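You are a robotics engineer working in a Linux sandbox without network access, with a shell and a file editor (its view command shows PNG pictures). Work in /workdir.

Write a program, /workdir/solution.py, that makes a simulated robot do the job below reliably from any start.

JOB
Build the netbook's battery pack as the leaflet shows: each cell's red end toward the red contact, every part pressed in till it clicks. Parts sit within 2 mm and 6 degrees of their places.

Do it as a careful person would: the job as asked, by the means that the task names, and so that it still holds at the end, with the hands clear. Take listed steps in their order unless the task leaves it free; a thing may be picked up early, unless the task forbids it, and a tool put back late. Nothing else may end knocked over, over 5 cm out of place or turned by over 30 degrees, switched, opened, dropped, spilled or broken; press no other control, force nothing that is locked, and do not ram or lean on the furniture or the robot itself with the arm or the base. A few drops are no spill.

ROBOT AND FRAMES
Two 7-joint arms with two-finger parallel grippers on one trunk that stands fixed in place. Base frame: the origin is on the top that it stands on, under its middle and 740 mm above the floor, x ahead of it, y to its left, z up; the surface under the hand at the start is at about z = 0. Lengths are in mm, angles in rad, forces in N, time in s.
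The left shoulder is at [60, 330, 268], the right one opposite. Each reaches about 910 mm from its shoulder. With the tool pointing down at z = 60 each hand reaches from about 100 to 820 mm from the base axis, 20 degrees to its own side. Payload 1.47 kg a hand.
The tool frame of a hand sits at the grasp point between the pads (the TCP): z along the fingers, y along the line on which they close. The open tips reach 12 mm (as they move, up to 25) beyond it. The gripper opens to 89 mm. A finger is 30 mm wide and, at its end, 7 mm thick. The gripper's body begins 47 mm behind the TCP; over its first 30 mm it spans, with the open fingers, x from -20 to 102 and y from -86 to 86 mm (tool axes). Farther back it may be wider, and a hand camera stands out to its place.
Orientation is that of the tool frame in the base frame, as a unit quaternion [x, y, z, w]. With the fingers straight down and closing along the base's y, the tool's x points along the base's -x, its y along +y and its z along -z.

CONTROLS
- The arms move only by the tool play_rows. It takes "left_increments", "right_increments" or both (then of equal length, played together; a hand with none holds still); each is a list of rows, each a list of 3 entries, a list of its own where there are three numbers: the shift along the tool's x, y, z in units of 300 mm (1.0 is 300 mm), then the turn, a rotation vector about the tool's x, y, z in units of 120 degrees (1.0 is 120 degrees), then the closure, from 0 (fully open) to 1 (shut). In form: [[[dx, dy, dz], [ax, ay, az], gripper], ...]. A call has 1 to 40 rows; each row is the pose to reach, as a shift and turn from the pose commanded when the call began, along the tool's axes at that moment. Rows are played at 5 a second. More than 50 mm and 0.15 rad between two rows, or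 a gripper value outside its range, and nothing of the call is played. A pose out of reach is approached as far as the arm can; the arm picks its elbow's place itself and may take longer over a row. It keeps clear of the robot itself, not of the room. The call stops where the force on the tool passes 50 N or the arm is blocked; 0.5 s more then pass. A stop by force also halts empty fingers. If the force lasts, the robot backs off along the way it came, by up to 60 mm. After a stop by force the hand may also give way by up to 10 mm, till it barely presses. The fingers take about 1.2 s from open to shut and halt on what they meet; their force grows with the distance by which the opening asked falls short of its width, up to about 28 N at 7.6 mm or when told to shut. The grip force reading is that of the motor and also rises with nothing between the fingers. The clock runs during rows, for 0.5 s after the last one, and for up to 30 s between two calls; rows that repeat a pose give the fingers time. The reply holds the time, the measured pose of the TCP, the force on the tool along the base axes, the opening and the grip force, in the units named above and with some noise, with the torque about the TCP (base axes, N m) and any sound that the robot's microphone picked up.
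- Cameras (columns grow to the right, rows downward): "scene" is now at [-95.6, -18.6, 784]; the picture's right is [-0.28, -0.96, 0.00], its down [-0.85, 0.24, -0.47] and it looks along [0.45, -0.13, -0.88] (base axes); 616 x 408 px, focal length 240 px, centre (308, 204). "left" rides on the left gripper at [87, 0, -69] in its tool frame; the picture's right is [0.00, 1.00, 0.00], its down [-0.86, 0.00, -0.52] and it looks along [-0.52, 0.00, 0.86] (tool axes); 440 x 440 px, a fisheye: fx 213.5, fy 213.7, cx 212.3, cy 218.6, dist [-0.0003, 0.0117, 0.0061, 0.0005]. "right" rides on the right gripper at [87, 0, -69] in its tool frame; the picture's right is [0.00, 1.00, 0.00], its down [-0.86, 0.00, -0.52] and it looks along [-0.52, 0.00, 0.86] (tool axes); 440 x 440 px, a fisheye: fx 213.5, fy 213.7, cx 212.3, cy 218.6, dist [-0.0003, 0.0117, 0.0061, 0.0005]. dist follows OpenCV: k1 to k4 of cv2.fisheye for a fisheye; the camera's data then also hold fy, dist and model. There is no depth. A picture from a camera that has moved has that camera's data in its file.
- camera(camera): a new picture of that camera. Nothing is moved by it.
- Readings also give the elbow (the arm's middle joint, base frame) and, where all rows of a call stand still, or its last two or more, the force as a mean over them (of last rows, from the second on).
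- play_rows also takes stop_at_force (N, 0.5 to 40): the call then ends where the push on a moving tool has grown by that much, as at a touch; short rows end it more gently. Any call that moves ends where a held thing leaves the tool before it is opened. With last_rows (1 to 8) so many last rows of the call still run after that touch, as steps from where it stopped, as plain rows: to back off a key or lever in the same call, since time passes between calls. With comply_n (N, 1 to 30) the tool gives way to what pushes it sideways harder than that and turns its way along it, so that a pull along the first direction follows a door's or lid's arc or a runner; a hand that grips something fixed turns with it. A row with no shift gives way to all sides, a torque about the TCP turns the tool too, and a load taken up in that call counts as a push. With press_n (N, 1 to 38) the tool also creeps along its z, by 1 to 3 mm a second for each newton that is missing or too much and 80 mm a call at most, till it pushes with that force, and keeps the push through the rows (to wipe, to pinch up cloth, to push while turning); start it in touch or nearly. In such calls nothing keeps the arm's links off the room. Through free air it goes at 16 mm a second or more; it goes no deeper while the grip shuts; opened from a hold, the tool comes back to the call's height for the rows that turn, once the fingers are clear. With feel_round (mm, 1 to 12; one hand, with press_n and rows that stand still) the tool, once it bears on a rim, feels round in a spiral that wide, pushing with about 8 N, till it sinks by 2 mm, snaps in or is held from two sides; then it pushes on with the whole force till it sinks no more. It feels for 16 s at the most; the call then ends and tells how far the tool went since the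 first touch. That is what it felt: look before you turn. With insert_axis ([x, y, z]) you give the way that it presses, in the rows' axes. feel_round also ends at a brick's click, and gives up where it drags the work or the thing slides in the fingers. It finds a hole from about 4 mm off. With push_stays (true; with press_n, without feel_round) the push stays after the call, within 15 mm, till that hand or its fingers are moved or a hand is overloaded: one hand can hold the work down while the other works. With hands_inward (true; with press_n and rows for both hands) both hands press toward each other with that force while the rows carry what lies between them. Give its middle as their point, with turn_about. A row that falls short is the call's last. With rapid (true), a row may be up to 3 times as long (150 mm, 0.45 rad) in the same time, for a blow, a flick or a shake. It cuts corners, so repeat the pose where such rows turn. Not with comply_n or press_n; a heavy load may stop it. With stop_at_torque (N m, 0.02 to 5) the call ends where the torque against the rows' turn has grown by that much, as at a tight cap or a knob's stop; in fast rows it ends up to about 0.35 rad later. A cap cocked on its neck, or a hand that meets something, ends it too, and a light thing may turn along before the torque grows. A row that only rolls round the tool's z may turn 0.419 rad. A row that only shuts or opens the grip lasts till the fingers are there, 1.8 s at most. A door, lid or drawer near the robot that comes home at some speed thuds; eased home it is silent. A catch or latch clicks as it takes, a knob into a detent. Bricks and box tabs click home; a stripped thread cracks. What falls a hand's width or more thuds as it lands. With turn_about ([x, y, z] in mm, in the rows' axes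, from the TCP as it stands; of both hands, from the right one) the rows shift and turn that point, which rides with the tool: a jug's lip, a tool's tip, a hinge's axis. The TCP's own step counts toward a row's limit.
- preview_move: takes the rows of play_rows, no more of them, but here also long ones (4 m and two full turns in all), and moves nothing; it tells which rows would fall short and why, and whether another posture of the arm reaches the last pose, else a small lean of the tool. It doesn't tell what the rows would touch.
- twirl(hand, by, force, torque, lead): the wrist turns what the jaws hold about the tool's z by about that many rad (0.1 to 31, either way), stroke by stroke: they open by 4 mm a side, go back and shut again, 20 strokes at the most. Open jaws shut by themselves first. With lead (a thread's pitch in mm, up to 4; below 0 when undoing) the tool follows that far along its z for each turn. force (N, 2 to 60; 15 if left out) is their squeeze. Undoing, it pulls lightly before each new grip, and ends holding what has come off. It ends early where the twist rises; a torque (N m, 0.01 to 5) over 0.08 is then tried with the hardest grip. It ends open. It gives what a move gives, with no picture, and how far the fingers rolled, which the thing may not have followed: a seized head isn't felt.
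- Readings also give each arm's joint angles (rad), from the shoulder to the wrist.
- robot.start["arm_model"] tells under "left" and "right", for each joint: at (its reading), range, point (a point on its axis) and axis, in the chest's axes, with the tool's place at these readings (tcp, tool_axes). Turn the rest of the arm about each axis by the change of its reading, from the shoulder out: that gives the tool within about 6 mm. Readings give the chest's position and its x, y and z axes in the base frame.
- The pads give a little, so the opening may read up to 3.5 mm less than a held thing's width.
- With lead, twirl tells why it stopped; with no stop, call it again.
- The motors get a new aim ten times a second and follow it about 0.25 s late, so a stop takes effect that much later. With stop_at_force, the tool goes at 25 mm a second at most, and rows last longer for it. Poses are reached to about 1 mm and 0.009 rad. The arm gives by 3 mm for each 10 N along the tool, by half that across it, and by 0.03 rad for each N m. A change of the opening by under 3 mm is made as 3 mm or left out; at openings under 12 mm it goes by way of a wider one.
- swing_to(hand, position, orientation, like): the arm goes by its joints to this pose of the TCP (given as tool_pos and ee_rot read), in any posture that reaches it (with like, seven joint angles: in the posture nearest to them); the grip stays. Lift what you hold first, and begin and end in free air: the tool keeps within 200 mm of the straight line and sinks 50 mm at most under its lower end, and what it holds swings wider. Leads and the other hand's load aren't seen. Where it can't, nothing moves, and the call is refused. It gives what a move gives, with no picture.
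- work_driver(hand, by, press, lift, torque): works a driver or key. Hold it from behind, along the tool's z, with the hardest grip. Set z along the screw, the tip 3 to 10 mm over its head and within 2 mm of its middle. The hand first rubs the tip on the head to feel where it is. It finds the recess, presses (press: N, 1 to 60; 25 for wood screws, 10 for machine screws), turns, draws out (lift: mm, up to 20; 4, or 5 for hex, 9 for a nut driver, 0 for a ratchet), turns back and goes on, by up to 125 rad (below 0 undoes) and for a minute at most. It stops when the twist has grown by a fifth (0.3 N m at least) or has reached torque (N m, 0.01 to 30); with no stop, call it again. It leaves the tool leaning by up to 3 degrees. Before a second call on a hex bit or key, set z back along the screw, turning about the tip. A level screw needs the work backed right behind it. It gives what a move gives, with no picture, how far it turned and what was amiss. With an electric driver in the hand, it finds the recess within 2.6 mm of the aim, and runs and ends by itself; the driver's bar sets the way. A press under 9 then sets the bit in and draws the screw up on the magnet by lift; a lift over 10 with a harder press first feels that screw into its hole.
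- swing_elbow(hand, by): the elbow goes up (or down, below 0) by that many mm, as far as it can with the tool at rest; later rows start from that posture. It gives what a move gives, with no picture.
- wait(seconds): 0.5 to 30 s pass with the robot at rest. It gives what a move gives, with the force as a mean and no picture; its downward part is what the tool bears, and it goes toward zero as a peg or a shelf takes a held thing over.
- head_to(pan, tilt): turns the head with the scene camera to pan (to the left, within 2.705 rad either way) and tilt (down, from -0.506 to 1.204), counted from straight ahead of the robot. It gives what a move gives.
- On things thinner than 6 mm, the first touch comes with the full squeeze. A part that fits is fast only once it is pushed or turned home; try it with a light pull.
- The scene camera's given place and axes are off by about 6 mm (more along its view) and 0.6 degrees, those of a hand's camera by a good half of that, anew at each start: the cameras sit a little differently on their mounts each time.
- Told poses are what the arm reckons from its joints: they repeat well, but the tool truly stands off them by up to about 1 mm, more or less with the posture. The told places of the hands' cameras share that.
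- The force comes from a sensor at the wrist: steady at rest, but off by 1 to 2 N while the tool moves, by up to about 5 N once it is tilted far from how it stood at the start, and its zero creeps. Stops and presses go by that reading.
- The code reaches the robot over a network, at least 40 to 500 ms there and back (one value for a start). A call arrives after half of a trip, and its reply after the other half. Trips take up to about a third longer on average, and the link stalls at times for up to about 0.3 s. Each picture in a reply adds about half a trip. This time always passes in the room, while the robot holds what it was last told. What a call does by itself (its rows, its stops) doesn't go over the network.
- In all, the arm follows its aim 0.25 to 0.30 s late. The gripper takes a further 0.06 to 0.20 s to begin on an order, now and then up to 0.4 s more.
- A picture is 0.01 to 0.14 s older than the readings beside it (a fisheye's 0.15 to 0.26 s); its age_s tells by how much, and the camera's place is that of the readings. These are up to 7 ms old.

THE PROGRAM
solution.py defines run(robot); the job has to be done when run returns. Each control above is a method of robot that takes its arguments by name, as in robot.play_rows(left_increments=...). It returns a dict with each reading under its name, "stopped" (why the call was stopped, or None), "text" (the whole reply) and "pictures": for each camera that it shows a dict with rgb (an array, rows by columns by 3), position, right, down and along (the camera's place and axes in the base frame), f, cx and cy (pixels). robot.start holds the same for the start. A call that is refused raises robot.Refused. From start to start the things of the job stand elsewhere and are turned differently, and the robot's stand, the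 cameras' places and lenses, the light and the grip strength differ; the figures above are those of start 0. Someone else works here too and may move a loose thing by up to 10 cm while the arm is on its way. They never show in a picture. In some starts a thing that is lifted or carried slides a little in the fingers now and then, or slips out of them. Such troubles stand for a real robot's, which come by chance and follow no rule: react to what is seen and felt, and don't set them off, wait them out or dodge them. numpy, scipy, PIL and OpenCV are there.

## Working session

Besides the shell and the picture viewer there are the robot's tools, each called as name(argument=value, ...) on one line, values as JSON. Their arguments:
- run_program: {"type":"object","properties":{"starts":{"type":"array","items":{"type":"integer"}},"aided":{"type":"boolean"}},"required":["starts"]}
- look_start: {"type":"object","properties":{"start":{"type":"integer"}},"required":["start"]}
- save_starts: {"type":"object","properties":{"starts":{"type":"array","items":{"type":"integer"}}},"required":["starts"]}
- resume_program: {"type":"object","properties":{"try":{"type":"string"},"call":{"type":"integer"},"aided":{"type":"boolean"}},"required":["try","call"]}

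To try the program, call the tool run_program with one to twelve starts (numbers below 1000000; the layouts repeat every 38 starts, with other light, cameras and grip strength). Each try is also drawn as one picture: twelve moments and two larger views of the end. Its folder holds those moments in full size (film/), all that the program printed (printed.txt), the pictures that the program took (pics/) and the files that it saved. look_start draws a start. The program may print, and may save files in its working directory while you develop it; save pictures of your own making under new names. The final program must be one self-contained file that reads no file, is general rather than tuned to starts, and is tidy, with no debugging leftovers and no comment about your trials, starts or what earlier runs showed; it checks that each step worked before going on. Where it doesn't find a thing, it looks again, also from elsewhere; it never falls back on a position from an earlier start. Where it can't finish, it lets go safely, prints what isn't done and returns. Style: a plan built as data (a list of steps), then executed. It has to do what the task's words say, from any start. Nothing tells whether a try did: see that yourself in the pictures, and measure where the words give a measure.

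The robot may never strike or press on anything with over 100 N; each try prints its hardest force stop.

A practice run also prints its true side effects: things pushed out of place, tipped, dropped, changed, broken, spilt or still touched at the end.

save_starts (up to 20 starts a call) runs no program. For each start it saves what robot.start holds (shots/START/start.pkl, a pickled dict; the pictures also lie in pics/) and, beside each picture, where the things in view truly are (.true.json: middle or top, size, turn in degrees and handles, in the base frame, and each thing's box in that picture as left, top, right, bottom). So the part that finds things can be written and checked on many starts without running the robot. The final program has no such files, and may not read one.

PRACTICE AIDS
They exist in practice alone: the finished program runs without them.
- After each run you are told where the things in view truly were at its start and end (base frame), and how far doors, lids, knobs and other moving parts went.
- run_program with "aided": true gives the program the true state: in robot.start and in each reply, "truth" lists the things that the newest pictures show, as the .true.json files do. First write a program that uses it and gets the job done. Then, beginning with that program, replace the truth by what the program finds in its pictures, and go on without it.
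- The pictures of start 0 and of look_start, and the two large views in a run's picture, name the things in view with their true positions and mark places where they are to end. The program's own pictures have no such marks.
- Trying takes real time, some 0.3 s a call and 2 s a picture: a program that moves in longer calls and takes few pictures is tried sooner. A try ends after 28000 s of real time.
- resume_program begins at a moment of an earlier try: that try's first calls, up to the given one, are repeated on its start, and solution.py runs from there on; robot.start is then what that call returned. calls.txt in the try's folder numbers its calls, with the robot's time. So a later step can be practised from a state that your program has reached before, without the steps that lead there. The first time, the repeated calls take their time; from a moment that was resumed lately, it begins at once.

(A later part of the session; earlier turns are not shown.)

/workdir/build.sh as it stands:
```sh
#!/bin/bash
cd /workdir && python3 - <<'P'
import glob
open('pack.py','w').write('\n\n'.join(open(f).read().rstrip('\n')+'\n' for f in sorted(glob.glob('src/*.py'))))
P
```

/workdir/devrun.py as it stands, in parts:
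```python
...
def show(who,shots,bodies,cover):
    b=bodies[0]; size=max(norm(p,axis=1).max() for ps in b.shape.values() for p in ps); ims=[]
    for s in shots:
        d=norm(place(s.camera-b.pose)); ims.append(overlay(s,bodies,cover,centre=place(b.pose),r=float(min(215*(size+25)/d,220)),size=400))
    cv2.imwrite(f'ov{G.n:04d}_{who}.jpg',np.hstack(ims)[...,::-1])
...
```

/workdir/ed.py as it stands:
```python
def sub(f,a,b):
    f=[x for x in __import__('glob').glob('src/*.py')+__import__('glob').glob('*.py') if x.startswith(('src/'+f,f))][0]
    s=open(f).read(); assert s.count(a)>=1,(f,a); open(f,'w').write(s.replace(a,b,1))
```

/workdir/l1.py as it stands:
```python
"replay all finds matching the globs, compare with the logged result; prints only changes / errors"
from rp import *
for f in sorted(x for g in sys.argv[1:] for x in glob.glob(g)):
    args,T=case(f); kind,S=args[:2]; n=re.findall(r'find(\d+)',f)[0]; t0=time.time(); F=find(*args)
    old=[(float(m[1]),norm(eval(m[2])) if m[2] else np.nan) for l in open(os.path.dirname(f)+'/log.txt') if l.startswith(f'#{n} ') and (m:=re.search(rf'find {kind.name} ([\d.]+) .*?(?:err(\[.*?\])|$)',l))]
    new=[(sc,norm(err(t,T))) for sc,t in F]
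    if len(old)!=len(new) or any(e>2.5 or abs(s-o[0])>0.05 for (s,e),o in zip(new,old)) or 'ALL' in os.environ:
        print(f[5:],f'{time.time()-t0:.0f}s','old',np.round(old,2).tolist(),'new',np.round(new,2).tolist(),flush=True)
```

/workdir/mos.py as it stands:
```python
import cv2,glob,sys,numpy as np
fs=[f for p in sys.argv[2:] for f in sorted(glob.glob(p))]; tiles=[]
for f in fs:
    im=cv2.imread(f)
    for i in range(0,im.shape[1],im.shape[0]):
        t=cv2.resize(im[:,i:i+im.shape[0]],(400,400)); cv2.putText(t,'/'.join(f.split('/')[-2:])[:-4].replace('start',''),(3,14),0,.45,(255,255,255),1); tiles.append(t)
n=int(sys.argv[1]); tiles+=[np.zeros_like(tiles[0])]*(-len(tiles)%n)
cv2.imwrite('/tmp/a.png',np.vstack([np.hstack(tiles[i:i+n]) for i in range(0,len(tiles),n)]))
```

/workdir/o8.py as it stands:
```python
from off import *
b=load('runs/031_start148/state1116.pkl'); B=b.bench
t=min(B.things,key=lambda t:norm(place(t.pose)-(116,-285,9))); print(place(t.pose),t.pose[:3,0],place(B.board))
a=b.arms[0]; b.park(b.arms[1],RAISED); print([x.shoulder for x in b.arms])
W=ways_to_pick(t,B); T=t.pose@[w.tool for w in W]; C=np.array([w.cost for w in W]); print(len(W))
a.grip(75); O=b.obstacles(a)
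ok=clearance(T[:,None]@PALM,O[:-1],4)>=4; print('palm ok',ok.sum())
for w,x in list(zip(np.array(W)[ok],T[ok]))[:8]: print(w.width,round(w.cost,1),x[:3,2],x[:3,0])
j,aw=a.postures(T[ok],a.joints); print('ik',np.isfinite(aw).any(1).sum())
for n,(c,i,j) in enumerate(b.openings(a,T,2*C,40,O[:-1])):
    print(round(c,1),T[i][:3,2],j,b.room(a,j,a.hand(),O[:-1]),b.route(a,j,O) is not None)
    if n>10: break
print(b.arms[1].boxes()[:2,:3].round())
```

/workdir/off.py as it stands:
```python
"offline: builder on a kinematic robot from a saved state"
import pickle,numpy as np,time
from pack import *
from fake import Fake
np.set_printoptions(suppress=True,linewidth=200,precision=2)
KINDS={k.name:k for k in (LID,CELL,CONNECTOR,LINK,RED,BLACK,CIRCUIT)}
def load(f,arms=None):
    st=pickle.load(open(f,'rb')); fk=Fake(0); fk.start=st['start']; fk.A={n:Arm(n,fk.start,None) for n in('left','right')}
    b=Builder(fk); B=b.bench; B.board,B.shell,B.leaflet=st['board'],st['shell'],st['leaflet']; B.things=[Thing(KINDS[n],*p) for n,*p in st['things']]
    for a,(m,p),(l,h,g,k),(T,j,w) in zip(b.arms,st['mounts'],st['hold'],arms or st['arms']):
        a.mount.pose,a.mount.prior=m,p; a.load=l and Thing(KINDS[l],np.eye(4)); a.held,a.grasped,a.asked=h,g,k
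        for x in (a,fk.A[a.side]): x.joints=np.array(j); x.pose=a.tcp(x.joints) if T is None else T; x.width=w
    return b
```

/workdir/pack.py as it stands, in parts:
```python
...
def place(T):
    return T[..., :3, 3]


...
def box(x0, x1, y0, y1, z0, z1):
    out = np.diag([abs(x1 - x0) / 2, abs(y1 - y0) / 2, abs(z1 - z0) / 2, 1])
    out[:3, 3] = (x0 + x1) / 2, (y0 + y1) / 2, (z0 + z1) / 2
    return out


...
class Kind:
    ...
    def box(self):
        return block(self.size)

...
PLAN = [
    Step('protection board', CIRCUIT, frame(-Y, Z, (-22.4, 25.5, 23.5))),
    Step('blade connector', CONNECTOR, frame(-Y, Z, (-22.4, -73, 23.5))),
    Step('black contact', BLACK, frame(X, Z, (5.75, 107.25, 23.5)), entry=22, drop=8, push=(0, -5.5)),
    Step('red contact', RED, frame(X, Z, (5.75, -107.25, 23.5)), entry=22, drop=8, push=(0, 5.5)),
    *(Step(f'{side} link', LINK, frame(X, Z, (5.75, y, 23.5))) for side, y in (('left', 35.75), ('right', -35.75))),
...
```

resume_program(try="031_start148", call=1116, aided=true)

```text
start 148: the program ran to its end; ended at 3010 s after 414 calls; force stops 0; side effects: none; picture: runs/035_start148/film.png
truly, at the start (base frame, mm): black contact middle [355.0, 82.0, 15.0], turned -166.0 degrees; link contact middle [394.0, 45.0, 15.0], turned 100.0 degrees; link contact middle [315.0, 265.0, 15.0], turned -93.0 degrees; red contact middle [296.0, 226.0, 15.0], turned -103.0 degrees; lithium cell middle [417.0, -221.0, 21.0], turned 0.0 degrees; lithium cell middle [481.0, -422.0, 21.0], turned 161.0 degrees; lithium cell middle [349.0, -290.0, 26.0], turned -90.0 degrees; lithium cell middle [316.0, -446.0, 21.0], turned 94.0 degrees; lithium cell middle [174.0, -154.0, 17.0], turned 166.0 degrees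; lithium cell middle [158.0, -310.0, 9.0], turned 117.0 degrees; protection board middle [414.0, 291.0, 14.0], turned 88.0 degrees; blade connector middle [177.0, -22.0, 10.0], turned 156.0 degrees; battery lid middle [440.0, -95.0, 19.0], turned -90.0 degrees; battery shell middle [330.0, -95.0, 23.0], turned -90.0 degrees; battery leaflet middle [612.0, -64.0, 133.0], turned -91.0 degrees; green work board middle [340.0, -95.0, 10.0], turned -90.0 degrees
truly, at the end (base frame, mm): black contact middle [335.0, 12.0, 24.0], turned -90.0 degrees; link contact middle [335.0, -131.0, 24.0], turned 90.0 degrees; link contact middle [335.0, -59.0, 24.0], turned -90.0 degrees; red contact middle [335.0, -202.0, 24.0], turned -90.0 degrees; lithium cell middle [324.0, -95.0, 23.0], turned -90.0 degrees; lithium cell middle [346.0, -24.0, 23.0], turned -90.0 degrees; lithium cell middle [346.0, -167.0, 23.0], turned -90.0 degrees; lithium cell middle [324.0, -24.0, 23.0], turned -90.0 degrees; lithium cell middle [324.0, -167.0, 23.0], turned -90.0 degrees; lithium cell middle [346.0, -95.0, 23.0], turned -90.0 degrees; protection board middle [307.0, -70.0, 24.0], turned -90.0 degrees; blade connector middle [307.0, -167.0, 24.0], turned 90.0 degrees; battery lid middle [440.0, -95.0, 19.0], turned -90.0 degrees
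031_start148/state1116 0.0
middle front cell: pressed in
right front cell: the fingers met something beside the cell
right front cell: the fingers met something beside the cell
right front cell: the right hand cannot get there
right front cell: the right hand cannot get there
right front cell: the fingers cannot get at the cell
right front cell: the fingers met something beside the cell
right front cell: the right hand cannot get there
right front cell: the right hand cannot get there
right front cell: the fingers met something beside the cell
right front cell: the fingers cannot get at the cell
right front cell: the right hand cannot get there
right front cell: the right hand cannot get there
right front cell: the fingers met something beside the cell
right front cell: pressed in
```

```bash
cd /workdir/runs; cat > ../show.sh <<'E'
#!/bin/bash
# show.sh run from to [grep -v pattern]
awk -v a=$2 -v b=$3 '{n=substr($1,2)+0; if(n>=a&&n<=b) print}' /workdir/runs/$1/log.txt | grep -vE "${4:-^$}" | cut -c1-${W:-170}
E
chmod +x ../show.sh; grep -E "close_on|SETBACK (pick|nudge)|find cell|=====|nudge" 035_start148/log.txt | grep -v "SETBACK close_on" | awk '!/find cell/ || /\[1[0-9][0-9]\./' | cut -c1-150 | head -50; ../show.sh 035_start148 1160 1178
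```

```text
#1116 0s ===== middle front cell cpu 0
#1126 2126s close_on right w65.0 gap5 cost7.8 tool [0.0, -12.6, 16.2] x[0.0, -0.97, -0.26] z[0.0, 0.26, -0.97]
#1130 2134s ===== middle front cell cpu 13
#1134 2144s ===== middle front cell cpu 14
#1146 2169s close_on left w18.0 gap5 cost0.5 tool [-6.0, -5.8, 21.6] x[1.0, 0.0, 0.0] z[0.0, 0.26, -0.97]
#1150 2177s ===== middle front cell cpu 22
#1172 2227s ===== right front cell cpu 25
#1181 2251s   find cell 0.71 [116.2, -285.0, 8.5] x[0.63, -0.78, 0.0] z[0.0, 0.0, 1.0] err[0.2, 0.0, -0.5] true yaw-51.0 tilt34 1s
#1187 2270s close_on left w65.0 gap5 cost8.1 tool [0.0, 14.0, 16.7] x[0.0, 0.87, -0.5] z[0.0, -0.5, -0.87]
#1192 2277s SETBACK pick the fingers met something beside the cell
#1193 2279s ===== right front cell cpu 38
#1202 2300s   find cell 0.66 [116.3, -285.3, 8.7] x[0.63, -0.78, -0.0] z[0.0, -0.0, 1.0] err[0.3, -0.3, -0.3] true yaw-51.0 tilt34 1s
#1207 2311s close_on left w65.0 gap5 cost8.1 tool [0.0, 14.0, 16.7] x[0.0, 0.87, -0.5] z[0.0, -0.5, -0.87]
#1212 2318s SETBACK pick the fingers met something beside the cell
#1215 2324s ===== right front cell cpu 50
#1222 2343s   find cell 0.66 [115.6, -285.4, 8.9] x[0.63, -0.77, -0.0] z[0.0, -0.0, 1.0] err[-0.4, -0.4, -0.1] true yaw-51.0 tilt34 1s
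#1223 2350s SETBACK pick the right hand cannot get there
#1224 2354s ===== right front cell cpu 60
#1251 2401s   find cell 0.52 [115.0, -285.5, 8.9] x[0.63, -0.78, -0.0] z[0.0, -0.0, 1.0] err[-1.0, -0.5, -0.1] true yaw-51.0 tilt34 10s
#1258 2432s   find cell 0.65 [115.9, -285.3, 9.0] x[0.63, -0.77, -0.0] z[0.0, -0.0, 1.0] err[-0.1, -0.3, 0.0] true yaw-51.0 tilt34 1s
#1259 2438s SETBACK pick the right hand cannot get there
#1260 2442s ===== right front cell cpu 86
#1268 2464s   find cell 0.72 [116.3, -285.5, 9.0] x[0.63, -0.78, 0.0] z[-0.0, 0.0, 1.0] err[0.3, -0.5, 0.0] true yaw-51.0 tilt34 1s
#1268 2464s nudge left 
#1268 2464s SETBACK nudge the fingers cannot get at the cell
#1270 2471s ===== right front cell cpu 93
#1277 2490s   find cell 0.73 [116.6, -285.5, 8.8] x[0.62, -0.78, -0.0] z[0.0, -0.0, 1.0] err[0.6, -0.5, -0.2] true yaw-51.0 tilt34 0s
#1282 2502s close_on left w65.0 gap5 cost8.1 tool [0.0, 14.0, 16.7] x[0.0, 0.87, -0.5] z[0.0, -0.5, -0.87]
#1287 2509s SETBACK pick the fingers met something beside the cell
#1289 2513s ===== right front cell cpu 103
#1296 2531s   find cell 0.60 [115.6, -284.8, 8.9] x[0.62, -0.78, -0.0] z[0.0, -0.0, 1.0] err[-0.4, 0.2, -0.1] true yaw-51.0 tilt34 1s
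#1297 2536s SETBACK pick the right hand cannot get there
#1298 2540s ===== right front cell cpu 113
#1325 2587s   find cell 0.52 [115.4, -285.0, 9.6] x[0.62, -0.78, -0.01] z[0.01, -0.01, 1.0] err[-0.6, -0.0, 0.6] true yaw-51.0 tilt34 9s
#1335 2618s   find cell 0.40 [149.1, -288.9, 25.3] x[-0.59, -0.59, -0.56] z[-0.38, -0.41, 0.83] err[33.1, -3.9, 16.3] true yaw-51.0 tilt34 1s
#1338 2624s   find cell 0.67 [115.1, -285.2, 8.9] x[0.62, -0.78, -0.0] z[0.0, -0.0, 1.0] err[-0.9, -0.2, -0.1] true yaw-51.0 tilt34 1s
#1339 2629s SETBACK pick the right hand cannot get there
#1340 2633s ===== right front cell cpu 136
#1358 2673s   find cell 0.72 [116.5, -285.5, 9.0] x[0.63, -0.78, 0.0] z[-0.0, 0.0, 1.0] err[0.5, -0.5, 0.0] true yaw-51.0 tilt34 0s
#1363 2684s close_on left w65.0 gap5 cost9.9 tool [0.0, 17.4, 19.4] x[0.0, 0.87, -0.5] z[0.0, -0.5, -0.87]
#1368 2691s SETBACK pick the fingers met something beside the cell
#1371 2698s ===== right front cell cpu 147
#1384 2729s   find cell 0.69 [116.9, -285.7, 9.2] x[0.62, -0.78, -0.0] z[0.0, -0.0, 1.0] err[0.9, -0.7, 0.2] true yaw-51.0 tilt34 1s
#1384 2729s nudge left 
#1384 2729s SETBACK nudge the fingers cannot get at the cell
#1385 2732s ===== right front cell cpu 154
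#1392 2750s   find cell 0.65 [115.8, -285.2, 9.0] x[0.62, -0.78, 0.0] z[-0.0, 0.0, 1.0] err[-0.2, -0.2, -0.0] true yaw-51.0 tilt34 1s
#1393 2756s SETBACK pick the right hand cannot get there
#1394 2759s ===== right front cell cpu 165
#1421 2808s   find cell 0.48 [115.2, -284.3, 9.7] x[0.63, -0.78, -0.0] z[0.0, -0.0, 1.0] err[-0.8, 0.7, 0.7] true yaw-51.0 tilt34 12s
#1160 2195s    rows l n1 d[-0.2, 0.1, -0.0] a[0.2, 0.3, 0.1] feel 6 -> [326.3, -90.6, 67.6] F[0.3, 0.4, 0.2] w18.5 
#1161 2196s    rows l n4 d[-0.1, 0.2, 9.2] a[-0.2, -0.3, 0.1] feel 7 -> [326.0, -89.8, 63.0] F[0.2, 0.4, 0.1] w18.5 stopped in row 4 (left hand): the force on the tool ch
#1162 2214s    rows l n1 d[0.0, 0.0, 0.0] a[-0.0, -0.0, -0.0] feel ROUND -> [320.3, -87.6, 58.4] F[1.3, -0.6, 1.4] w18.5 stopped in row 1 (left hand): it sank and bears a
#1163 2215s    rows l n1 d[0.0, 0.0, -0.0] a[-0.0, 0.0, 0.0] feel None -> [320.2, -87.5, 58.3] F[0.5, 0.1, 0.5] w29.0 
#1163 2215s press left 
#1164 2216s    rows l n3 d[-0.1, 0.1, -10.4] a[-0.0, 0.0, 0.0] feel None -> [320.1, -87.2, 68.9] F[0.7, -0.1, 0.1] w29.0 
#1165 2218s    rows l n1 d[0.0, 0.0, 0.0] a[-0.0, 0.0, 0.0] feel None -> [320.2, -87.3, 68.9] F[0.4, 0.1, 0.5] w0.0 
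#1165 2218s push left 
#1166 2219s    rows l n1 d[8.5, -5.4, 5.1] a[0.4, 0.4, 0.6] feel 6 -> [326.3, -95.8, 63.6] F[0.1, 0.3, 0.9] w0.0 
#1167 2220s    rows l n1 d[-0.0, 0.4, -0.0] a[-0.0, -0.0, 0.0] feel 6 -> [326.1, -95.6, 63.6] F[0.3, 0.2, 0.7] w0.0 
#1168 2222s    rows l n1 d[0.1, 0.3, -0.0] a[-0.0, -0.0, 0.0] feel 6 -> [325.2, -95.5, 63.4] F[0.6, 0.1, 0.8] w0.0 
#1169 2223s    rows l n3 d[0.2, -0.4, 8.2] a[-0.1, -0.1, 0.1] feel 3 -> [325.3, -96.0, 56.4] F[0.4, 0.3, 2.5] w0.0 
#1170 2224s    rows l n1 d[-0.3, -0.3, 1.5] a[-0.1, -0.1, 0.1] feel None -> [325.8, -96.4, 56.4] F[-0.1, 1.2, 6.0] w0.0 
#1171 2225s    rows l n1 d[-0.9, 0.3, 1.5] a[-0.1, 0.2, -0.4] feel None -> [325.8, -96.3, 56.4] F[0.8, 1.1, 8.7] w0.0  heard: snap
#1172 2227s    rows l n4 d[1.2, 0.1, -38.0] a[0.0, -0.0, -0.0] feel None -> [325.9, -95.8, 90.7] F[0.3, 0.4, 0.8] w0.0 
#1172 2227s ===== right front cell cpu 25
#1172 2227s locate left 
#1173 2234s    swing r [424.0, -219.0, 170.0] q[0.1, 0.0, 0.0, 2.2, 0.4, 1.3, -1.7] dq0.01 w72.9 
#1174 2236s    swing r [256.0, -330.0, 851.0] q[0.0, -0.6, 0.0, 1.0, 0.0, 1.6, 0.0] dq0.01 w72.9 
#1175 2240s    swing l [155.0, -235.0, 80.0] q[1.2, 0.6, 0.0, 1.6, 0.5, 1.1, -0.6] dq0.00 w0.0 
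#1178 2246s    swing l [327.0, -96.0, 91.0] q[0.9, 0.3, 0.1, 2.1, -0.0, 0.8, -0.5] dq0.01 w0.0 
```

```bash
cd /workdir/runs; ../show.sh 035_start148 1150 1160; ../show.sh 035_start148 1184 1192; grep -n "close_on" 035_start148/log.txt | grep -v SETB | tail -3 | cut -c1-150; ../show.sh 035_start148 1428 1450 | head -30; cd ..; python3 mos.py 4 'runs/035_start148/ov1187*'; ls runs/035_start148/ov11[5-6]*
```

```text
#1150 2177s    rows l n6 d[-0.3, -11.8, -43.4] a[0.0, -0.0, 0.0] feel None -> [230.1, -1.5, 88.4] F[0.2, 0.2, 0.3] w18.5 
#1150 2177s ===== middle front cell cpu 22
#1150 2177s insert left 
#1151 2178s    swing l [230.0, -2.0, 113.0] q[0.9, -0.0, 0.1, 2.4, 0.3, 0.9, 2.4] dq0.00 w18.5 
#1152 2182s    swing l [326.0, -90.0, 74.0] q[1.0, 0.3, 0.0, 2.1, -0.0, 0.7, -0.6] dq0.06 w18.5 
#1153 2187s    swing r [424.0, -220.0, 99.0] q[0.1, 0.1, 0.0, 2.3, 0.4, 1.1, -1.7] dq0.00 w73.3 
#1157 2190s   gauge sup [0.26, 0.56] moved [-1.7, -0.6, 0.1, 0.0, -1.7, 0.3] err[0.1, 2.1, 0.1] true yaw-90.0 tilt41 body[0.0, -0.1, 0.0, -0.0, -0.0, -0.1] lens[-0.0, -0.
#1157 2190s   gauge sup [0.25, 0.56] moved [-0.1, -0.5, 0.2, 0.0, -1.0, 0.4] err[0.2, 0.6, 0.2] true yaw-90.0 tilt41 body[0.0, -0.1, 0.0, -0.0, -0.0, -0.1] lens[-0.0, -0.
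#1157 2190s   orient kept 1.0
#1158 2193s    rows l n1 d[0.7, -0.5, 6.2] a[-0.2, -0.9, 0.8] feel 6 -> [326.3, -90.8, 67.8] F[0.6, -0.1, -0.1] w18.5 
#1159 2194s    rows l n1 d[-0.2, 0.1, 0.2] a[0.1, -0.2, 0.1] feel 6 -> [326.2, -90.5, 67.4] F[0.4, 0.3, 0.2] w18.5 
#1160 2195s    rows l n1 d[-0.2, 0.1, -0.0] a[0.2, 0.3, 0.1] feel 6 -> [326.3, -90.6, 67.6] F[0.3, 0.4, 0.2] w18.5 
#1184 2267s    swing l [186.0, -229.0, 155.0] q[0.7, 0.4, 0.6, 1.9, 0.4, 0.8, 1.6] dq0.01 w75.2 
#1185 2269s    swing l [143.0, -264.0, 60.0] q[0.8, 0.6, 0.6, 1.9, 0.3, 0.5, 1.7] dq0.01 w75.2 
#1187 2270s   pick sup [0.68, 0.72, 0.63] moved [0.1, -0.4, 0.5, 0.0, 0.1, -0.1] err[-0.1, -0.3, 0.0] true yaw-51.0 tilt34 lens[0.4, 0.0, -0.0, -0.0, 0.1, 0.0] lens[-0.5,
#1187 2270s close_on left w65.0 gap5 cost8.1 tool [0.0, 14.0, 16.7] x[0.0, 0.87, -0.5] z[0.0, -0.5, -0.87]
#1188 2272s    rows l n1 d[-1.1, 0.3, 19.8] a[0.1, -0.1, -0.0] feel 6 -> [136.1, -269.3, 46.5] F[0.6, 0.2, 0.8] w75.2 
#1189 2273s    rows l n1 d[0.1, -0.0, 2.0] a[0.1, -0.1, -0.0] feel 6 -> [134.9, -268.9, 45.2] F[0.7, 0.0, 0.6] w75.2 
#1190 2274s    rows l n1 d[0.1, 0.5, 1.2] a[-0.1, 0.1, 0.1] feel 6 -> [135.6, -270.1, 44.0] F[0.7, -0.1, 0.9] w75.2 
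#1191 2275s    rows l n5 d[-0.3, -0.4, 21.3] a[0.2, -0.1, -0.1] feel 4 -> [135.4, -270.0, 43.8] F[0.3, -0.2, 0.7] w75.2 
#1192 2277s    rows l n3 d[0.0, -0.0, -35.0] a[0.0, 0.0, -0.0] feel None -> [149.3, -259.0, 73.9] F[0.5, 0.0, 0.4] w75.2 
#1192 2277s SETBACK close_on the fingers met something beside the cell
#1192 2277s SETBACK pick the fingers met something beside the cell
#1192 2277s back_off 
337:#1443 2876s close_on left w65.0 gap5 cost9.9 tool [0.0, 17.4, 19.4] x[0.0, 0.87, -0.5] z[0.0, -0.5, -0.87]
361:#1464 2921s close_on left w65.0 gap5 cost9.1 tool [0.0, 16.0, 16.2] x[0.0, 0.87, -0.5] z[0.0, -0.5, -0.87]
385:#1486 2969s close_on right w18.0 gap5 cost0.3 tool [-4.0, 0.0, 22.4] x[1.0, 0.0, 0.0] z[0.0, 0.0, -1.0]
#1428 2842s    rows r n1 d[0.0, -0.0, -0.0] a[-0.0, 0.0, -0.0] feel None -> [168.2, -263.4, 103.4] F[-1.9, -0.5, -0.2] w75.9 
#1428 2842s SETBACK pick the right hand cannot get there
#1428 2842s back_off 
#1429 2845s    swing r [324.0, -330.0, 423.0] q[0.0, -0.6, 0.0, 2.0, 0.0, 1.8, 0.0] dq0.00 w75.9 
#1429 2845s ===== right front cell cpu 191
#1429 2845s locate left 
#1430 2850s    swing r [256.0, -330.0, 851.0] q[0.0, -0.6, 0.0, 1.0, 0.0, 1.6, 0.0] dq0.02 w75.9 
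#1431 2854s    swing l [158.0, -190.0, 84.0] q[1.2, 0.5, 0.0, 1.8, 0.5, 1.1, -0.7] dq0.01 w75.2 
#1434 2858s    swing l [209.0, -189.0, 181.0] q[1.1, 0.4, 0.0, 1.6, 0.4, 1.3, -0.6] dq0.02 w75.2 
#1435 2860s    swing l [318.0, -239.0, 554.0] q[0.6, -0.0, 0.6, 1.6, -0.5, 0.7, -0.2] dq0.09 w75.2 
#1436 2863s    swing l [166.0, -152.0, 82.0] q[-0.0, 0.6, 1.2, 2.4, -1.4, 0.3, 0.3] dq0.03 w75.2 
#1438 2864s   find cell 0.68 [116.5, -285.4, 8.6] x[0.63, -0.78, -0.0] z[0.0, -0.0, 1.0] err[0.5, -0.4, -0.4] true yaw-51.0 tilt34 1s
#1438 2864s pick left 
#1439 2870s    rows l n1 d[0.0, 0.0, 0.0] a[-0.0, 0.0, 0.0] feel None -> [165.3, -152.8, 81.8] F[0.9, -0.7, 1.1] w75.2 
#1440 2873s    swing l [189.0, -228.0, 158.0] q[0.7, 0.4, 0.6, 1.9, 0.4, 0.8, 1.6] dq0.00 w75.2 
#1441 2874s    swing l [146.0, -262.0, 63.0] q[0.8, 0.6, 0.6, 1.9, 0.3, 0.5, 1.7] dq0.02 w75.2 
#1443 2876s   pick sup [0.72, 0.74, 0.63] moved [-0.2, -0.4, 0.4, 0.0, 0.1, -0.1] err[0.0, -0.6, 0.0] true yaw-51.0 tilt34 lens[0.4, 0.1, 0.0, -0.0, 0.1, 0.0] lens[-0.3, 
#1443 2876s close_on left w65.0 gap5 cost9.9 tool [0.0, 17.4, 19.4] x[0.0, 0.87, -0.5] z[0.0, -0.5, -0.87]
#1444 2878s    rows l n1 d[-0.3, 0.0, 19.3] a[-0.0, -0.4, 0.0] feel 6 -> [139.0, -268.5, 45.8] F[1.0, -0.7, 0.6] w75.2 
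#1445 2879s    rows l n1 d[-0.5, -0.5, 0.3] a[0.0, 0.3, -0.0] feel 6 -> [137.0, -268.3, 46.2] F[1.2, -0.6, 1.0] w75.2 
#1446 2880s    rows l n1 d[0.2, 0.2, 0.1] a[0.1, 0.0, -0.1] feel 6 -> [137.3, -268.4, 46.1] F[0.9, -0.7, 0.7] w75.2 
#1447 2881s    rows l n5 d[0.2, 0.2, 20.3] a[-0.1, -0.2, -0.1] feel 4 -> [136.0, -270.2, 41.8] F[1.0, -0.7, 0.9] w75.2 
#1448 2883s    rows l n3 d[0.0, -0.0, -35.0] a[0.0, 0.0, -0.0] feel None -> [149.8, -258.5, 71.9] F[0.7, -0.7, 0.5] w75.2 
#1448 2883s SETBACK close_on the fingers met something beside the cell
#1448 2883s SETBACK pick the fingers met something beside the cell
#1448 2883s back_off 
#1449 2885s    rows l n4 d[-15.1, -0.2, -25.9] a[-0.0, -0.0, -0.0] feel 8 -> [149.4, -258.9, 102.7] F[1.1, -1.1, 0.9] w75.2 
#1450 2886s    swing l [193.0, -225.0, 198.0] q[0.6, 0.3, 0.6, 1.9, 0.4, 0.9, 1.6] dq0.01 w75.2 
runs/035_start148/ov1157_gauge.jpg
```

View /tmp/a.png

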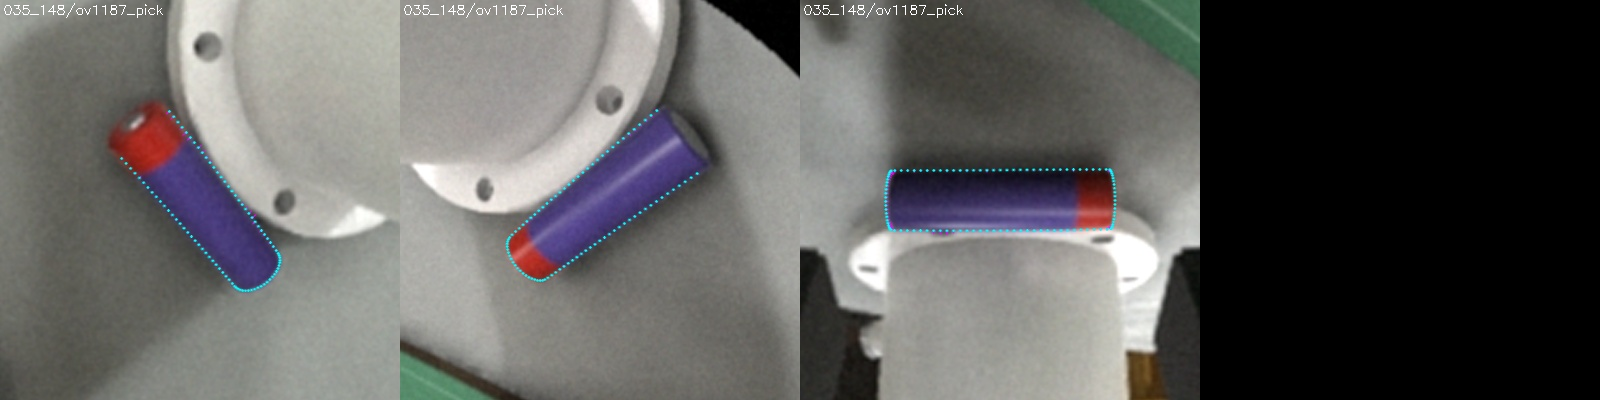

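```bash
cd /workdir/runs; ../show.sh 035_start148 1458 1472 swing; grep -c . /dev/null; for r in 031_*; do awk -v r=$r '/=====/{s=$4" "$5" "$6} /ROUND/{print r,s,p; print "      ",substr($0,index($0,"->"),130)} /rows/{p=substr($0,index($0,"->"),26)}' $r/log.txt; done | cut -c1-150 | head -60
```

```text
#1459 2909s   find cell 0.68 [116.3, -284.7, 8.5] x[0.63, -0.78, 0.0] z[-0.0, 0.0, 1.0] err[0.3, 0.3, -0.5] true yaw-51.0 tilt34 0s
#1459 2909s pick left 
#1460 2915s    rows l n1 d[0.0, -0.0, 0.0] a[-0.0, -0.0, 0.0] feel None -> [166.6, -152.6, 81.4] F[0.7, -0.7, 0.9] w75.2 
#1464 2921s   pick sup [0.6, 0.76, 0.62] moved [0.3, -0.4, 0.9, 0.0, 0.3, -0.1] err[0.2, -0.2, 0.4] true yaw-51.0 tilt34 lens[0.3, -0.0, -0.1, 0.0, 0.1, 0.0] lens[-0.3, -
#1464 2921s close_on left w65.0 gap5 cost9.1 tool [0.0, 16.0, 16.2] x[0.0, 0.87, -0.5] z[0.0, -0.5, -0.87]
#1465 2924s    rows l n1 d[-0.5, 0.1, 19.6] a[0.3, 0.0, -0.0] feel 6 -> [136.3, -268.4, 42.1] F[1.0, -0.7, 0.8] w75.2 
#1466 2925s    rows l n1 d[-0.3, 0.3, -0.3] a[0.2, 0.0, -0.0] feel 6 -> [136.0, -268.7, 43.8] F[1.0, -0.6, 0.9] w75.2 
#1467 2926s    rows l n1 d[0.3, 0.3, 0.3] a[-0.0, -0.2, 0.1] feel 6 -> [136.8, -269.7, 42.5] F[0.5, -0.9, 0.7] w75.2 
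#1468 2928s    rows l n4 d[0.1, -0.7, 19.5] a[-0.0, 0.4, 0.2] feel 4 -> [128.7, -274.9, 26.0] F[0.8, -0.8, 0.9] w75.2 
#1469 2930s    rows l n1 d[-0.0, 0.0, 0.0] a[-0.0, 0.0, 0.0] feel None -> [129.0, -274.6, 26.2] F[0.8, -0.8, 0.8] w64.7 
#1470 2931s    rows l n6 d[-22.4, -0.3, -39.0] a[-0.0, 0.0, 0.0] feel None -> [129.0, -274.6, 26.2] F[0.6, -0.4, 1.2] w64.7 
#1470 2931s ===== right front cell cpu 210
#1470 2931s lay_down left 
#1472 2937s    rows l n10 d[-0.2, 0.3, 47.3] a[0.2, 0.1, -0.1] feel 3 -> [236.1, -15.0, 44.1] F[1.1, -0.3, 1.6] w64.7 stopped in row 10 (left hand): the force on the tool
0
031_start114 blade connector cpu -> [259.2, -218.4, 55.1] F
       -> [259.2, -217.4, 52.2] F[0.3, 0.3, 1.8] w6.9 stopped in row 1 (left hand): it sank and bears again, or is
031_start115 left link cpu -> [335.3, 41.1, 56.9] F[-
       -> [334.9, 41.1, 51.4] F[-0.2, -0.4, 0.4] w5.3 stopped in row 1 (right hand): it sank and bears again, or i
031_start115 right link cpu -> [334.9, -30.8, 56.0] F[
       -> [334.2, -30.3, 50.8] F[0.0, -0.5, -1.3] w5.3 stopped in row 1 (right hand): it sank and bears again, or i heard: snap
031_start115 right front cell -> [326.2, -68.3, 61.8] F[
       -> [327.2, -66.3, 56.4] F[1.3, -1.4, 1.1] w18.5 stopped in row 1 (left hand): it sank and bears again, or is
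031_start122 right link cpu -> [335.7, -130.8, 57.2] F
       -> [334.3, -130.2, 51.7] F[-0.4, 0.2, 0.6] w5.1 stopped in row 1 (left hand): it sank and bears again, or is
031_start122 left back cell -> [346.0, -25.6, 64.5] F[
       -> [344.4, -23.7, 48.1] F[0.2, 0.4, 0.1] w18.1 stopped in row 1 (right hand): it sank and bears again, or i
031_start122 left front cell -> [325.1, -25.2, 63.8] F[
       -> [325.1, -23.8, 58.3] F[-0.1, 0.6, 1.1] w18.4 stopped in row 1 (left hand): it sank and bears again, or is
031_start124 blade connector cpu -> [259.2, -168.5, 56.8] F
       -> [258.6, -165.4, 52.1] F[-2.7, -1.7, 4.9] w6.7 
031_start124 left back cell -> [297.4, -24.0, 63.1] F[
       -> [296.7, -23.6, 48.3] F[-0.7, 0.8, 1.8] w18.4 stopped in row 1 (left hand): it sank and bears again, or is
031_start132 left link cpu -> [336.2, -9.1, 56.0] F[-
       -> [335.6, -9.1, 51.1] F[-0.3, -0.6, 0.9] w5.1 stopped in row 1 (right hand): it sank and bears again, or i
031_start138 left link cpu -> [335.3, 92.1, 58.5] F[0
       -> [335.2, 90.7, 52.4] F[-0.3, 0.0, 1.3] w5.2 stopped in row 1 (right hand): it sank and bears again, or i
031_start138 right link cpu -> [335.1, 19.7, 58.3] F[0
       -> [335.3, 17.8, 53.3] F[-0.1, -0.1, 1.9] w5.6 stopped in row 1 (right hand): it sank and bears again, or i
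031_start146 blade connector cpu -> [308.5, -118.5, 57.1] F
       -> [306.8, -117.4, 57.3] F[1.2, -1.0, 0.8] w6.8 stopped in row 1 (right hand): it sank and bears again, or i
031_start146 blade connector cpu -> [307.7, -117.1, 56.8] F
       -> [309.6, -117.3, 57.0] F[-0.1, -0.2, 1.5] w6.8 stopped in row 1 (right hand): it sank and bears again, or i
031_start148 left link cpu -> [336.5, -58.9, 57.1] F[
       -> [336.1, -59.2, 51.8] F[-0.2, -1.0, 0.5] w5.3 stopped in row 1 (right hand): it sank and bears again, or i
031_start148 right link cpu -> [336.2, -131.0, 57.0] F
       -> [335.8, -130.3, 51.5] F[0.4, 0.0, 0.9] w5.3 stopped in row 1 (left hand): it sank and bears again, or is
031_start149 blade connector cpu -> [257.6, -118.8, 57.6] F
       -> [257.7, -117.9, 51.6] F[-0.5, 0.6, 0.9] w6.9 stopped in row 1 (left hand): it sank and bears again, or is
031_start149 middle back cell -> [296.3, -34.5, 63.0] F[
       -> [296.5, -33.6, 48.2] F[0.1, 0.3, 0.8] w18.2 stopped in row 1 (left hand): it sank and bears again, or is
031_start149 right front cell -> [276.0, -118.0, 63.0] F
       -> [278.0, -116.4, 55.9] F[0.2, -0.1, 0.3] w18.5 stopped in row 1 (left hand): it sank and bears again, or is
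```

```bash
cd /workdir; export OMP_NUM_THREADS=1 OPENBLAS_NUM_THREADS=1; python3 - <<'E'
from ed import sub
sub('40',"box(-55, 55, -60, 100, -113, 50)","box(-65, 65, -70, 110, -113, 50)")
sub('20',"((62, 10), (47, 160))","((62, 10), (58, 160))")
sub('40',"abs(self.held[1, :3]) @ self.load.kind.size, 0)","self.load.kind.size[abs(self.held[1, :3]).argmax()], 0)")
E
./build.sh; sed -i 's/a.postures(T\[ok\],a.joints)/a.postures(T[ok])/' o8.py; python3 o8.py | grep -v "^ *\[" | tail -9; cat > st1.py <<'E'
import glob,pickle,numpy as np,collections
from pack import *
S=collections.defaultdict(dict)
for f in glob.glob('runs/03[15]*/find*.pkl'):
    T=pickle.load(open(f,'rb'))['truth']; T=T['things'] if isinstance(T,dict) and 'things' in T else T
    sh=[t for t in T if 'shell' in t['name']]
    if not sh: continue
    for t in T:
        d=np.array(t['centre'])-sh[0]['centre']
        for s in PLAN[:-1]:
            if norm(d[:2]-place(s.seat)[:2])<3.5 and abs(d[2])<2 and t['name'].split()[-1][:3] in s.kind.name+'con' and 'shell' not in t['name']: S[s.name][f[:17],tuple(d)]=d
for k,v in S.items(): v=np.array(list(v.values())); print(k,len(v),v.mean(0).round(2),v.std(0).round(2))
E
python3 st1.py
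```

```text
99
palm ok 0
ik 0

black contact 30 [  5.63 107.4    1.  ] [0.55 0.49 0.  ]
right link 20 [  5.55 -35.6    1.  ] [0.5  0.49 0.  ]
left link 30 [ 5.6  35.53  1.  ] [0.49 0.5  0.  ]
red contact 32 [   5.47 -107.41    1.  ] [0.71 0.49 0.  ]
left back cell 21 [16.62 71.38  0.  ] [0.49 0.49 0.  ]
right back cell 18 [ 16.5  -71.61   0.  ] [0.5  0.49 0.  ]
left front cell 14 [-5.43 71.43  0.  ] [0.49 0.49 0.  ]
middle back cell 18 [16.56 -0.11  0.  ] [0.5  0.46 0.  ]
protection board 22 [-22.32  25.05   1.  ] [0.47 0.56 0.  ]
blade connector 24 [-22.33 -71.96   1.  ] [0.55 0.45 0.  ]
middle front cell 10 [-5.4  0.   0. ] [0.49 0.   0.  ]
right front cell 8 [ -5.38 -71.5    0.  ] [0.48 0.5  0.  ]
```

```bash
cd /workdir; export OMP_NUM_THREADS=1 OPENBLAS_NUM_THREADS=1; python3 - <<'E'
from ed import sub
sub('40',"box(-65, 65, -70, 110, -113, 50)","box(-56, 56, -62, 100, -113, 50)")
sub('20',"((62, 10), (58, 160))","((62, 10), (50, 160))")
sub('70',"(-22.4, 25.5, 23.5)","(-22.35, 25.1, 23.5)")
sub('70',"(-22.4, -73, 23.5)","(-22.35, -72.1, 23.5)")
sub('70',"(5.75, 107.25, 23.5)","(5.55, 107.3, 23.5)")
sub('70',"(5.75, -107.25, 23.5)","(5.55, -107.3, 23.5)")
sub('70',"(5.75, y, 23.5))) for side, y in (('left', 35.75), ('right', -35.75))","(5.5, y, 23.5))) for side, y in (('left', 35.6), ('right', -35.6))")
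sub('70',"(('back', 15.95), ('front', -4.45)) for side, y in (('left', 70.7), ('middle', -0.8), ('right', -72.3))","(('back', 16.3), ('front', -5)) for side, y in (('left', 71.3), ('middle', -0.2), ('right', -71.7))")
E
./build.sh; python3 o8.py | grep -v "^ *\[" | tail -4
```

```text
21.3 [-0.39 -0.31 -0.87] [0.77 0.64 0.6  1.91 0.3  0.52 1.67] 9.6743442199936 True
21.4 [-0.39 -0.31 -0.87] [1.3  0.56 0.   1.87 0.83 0.68 1.33] 14.501328918144296 True
21.4 [-0.39 -0.31 -0.87] [0.77 0.65 0.6  1.91 0.3  0.51 1.66] 11.355949053504972 True
```

resume_program(try="031_start146", call=389, aided=true)

```text
start 146: the program ran to its end; ended at 1066 s after 179 calls; force stops 0; side effects: none; picture: runs/036_start146/film.png
truly, at the start (base frame, mm): black contact middle [415.0, 125.0, 25.0], turned -90.0 degrees; link contact middle [342.0, 97.0, 15.0], turned -116.0 degrees; link contact middle [423.0, 331.0, 15.0], turned 65.0 degrees; red contact middle [487.0, 273.0, 15.0], turned -12.0 degrees; lithium cell middle [424.0, -240.0, 26.0], turned -90.0 degrees; lithium cell middle [472.0, -376.0, 21.0], turned 27.0 degrees; lithium cell middle [380.0, -182.0, 21.0], turned 179.0 degrees; lithium cell middle [313.0, -387.0, 21.0], turned 50.0 degrees; lithium cell middle [244.0, -138.0, 21.0], turned 37.0 degrees; lithium cell middle [216.0, -386.0, 21.0], turned -98.0 degrees; protection board middle [435.0, 207.0, 15.0], turned -169.0 degrees; blade connector middle [264.0, 252.0, 15.0], turned -174.0 degrees; battery lid middle [420.0, -41.0, 19.0], turned -82.0 degrees; battery leaflet middle [605.0, -45.0, 133.0], turned -90.0 degrees; battery shell middle [330.0, -45.0, 23.0], turned -90.0 degrees; green work board middle [340.0,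 -45.0, 10.0], turned -90.0 degrees
truly, at the end (base frame, mm): black contact middle [336.0, 62.0, 24.0], turned 91.0 degrees; link contact middle [336.0, -9.0, 24.0], turned -90.0 degrees; link contact middle [336.0, -81.0, 24.0], turned -90.0 degrees; red contact middle [336.0, -152.0, 24.0], turned 90.0 degrees; lithium cell middle [424.0, -240.0, 26.0], turned -90.0 degrees; lithium cell middle [472.0, -376.0, 21.0], turned 27.0 degrees; lithium cell middle [380.0, -182.0, 21.0], turned 179.0 degrees; lithium cell middle [313.0, -387.0, 21.0], turned 50.0 degrees; lithium cell middle [244.0, -138.0, 21.0], turned 37.0 degrees; lithium cell middle [216.0, -386.0, 21.0], turned -98.0 degrees; protection board middle [308.0, -20.0, 24.0], turned -90.0 degrees; blade connector middle [308.0, -117.0, 24.0], turned 90.0 degrees; battery lid middle [420.0, -41.0, 19.0], turned -82.0 degrees
031_start146/state389 0.0
left link: the yellow contact slipped out of the right hand
left link: pressed in
right link: the yellow contact slipped out of the left hand
right link: pressed in
```

resume_program(try="031_start114", call=61, aided=true)

```text
start 114: the program ran to its end; ended at 274 s after 80 calls; force stops 0; side effects: none; picture: runs/037_start114/film.png
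truly, at the start (base frame, mm): black contact middle [365.0, 25.0, 25.0], turned -90.0 degrees; link contact middle [255.0, 8.0, 15.0], turned -149.0 degrees; link contact middle [385.0, 228.0, 15.0], turned 90.0 degrees; red contact middle [333.0, 157.0, 15.0], turned 36.0 degrees; lithium cell middle [374.0, -340.0, 26.0], turned -90.0 degrees; lithium cell middle [452.0, -419.0, 18.0], turned 176.0 degrees; lithium cell middle [299.0, -340.0, 26.0], turned -90.0 degrees; lithium cell middle [250.0, -508.0, 21.0], turned 130.0 degrees; lithium cell middle [156.0, -35.0, 21.0], turned 74.0 degrees; lithium cell middle [169.0, -514.0, 21.0], turned -15.0 degrees; protection board middle [266.0, 253.0, 3.0], turned 3.0 degrees; blade connector middle [127.0, 38.0, 3.0], turned 90.0 degrees; battery lid middle [390.0, -145.0, 19.0], turned -90.0 degrees; battery leaflet middle [565.0, -130.0, 133.0], turned -90.0 degrees; battery shell middle [280.0, -145.0, 23.0], turned -90.0 degrees; green work board middle [290.0, -145.0, 10.0], turned -90.0 degrees
truly, at the end (base frame, mm): black contact middle [365.0, 25.0, 25.0], turned -90.0 degrees; link contact middle [255.0, 8.0, 15.0], turned -149.0 degrees; link contact middle [385.0, 228.0, 15.0], turned 90.0 degrees; red contact middle [333.0, 157.0, 15.0], turned 36.0 degrees; lithium cell middle [374.0, -340.0, 26.0], turned -90.0 degrees; lithium cell middle [452.0, -419.0, 18.0], turned 176.0 degrees; lithium cell middle [299.0, -340.0, 26.0], turned -90.0 degrees; lithium cell middle [250.0, -508.0, 21.0], turned 130.0 degrees; lithium cell middle [156.0, -35.0, 21.0], turned 74.0 degrees; lithium cell middle [169.0, -514.0, 21.0], turned -15.0 degrees; protection board middle [258.0, -120.0, 24.0], turned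 -90.0 degrees; blade connector middle [127.0, 38.0, 3.0], turned 90.0 degrees; battery lid middle [390.0, -145.0, 19.0], turned -90.0 degrees; battery shell middle [280.0, -145.0, 23.0], turned -90.0 degrees
031_start114/state61 0.0
protection board: pressed in
```

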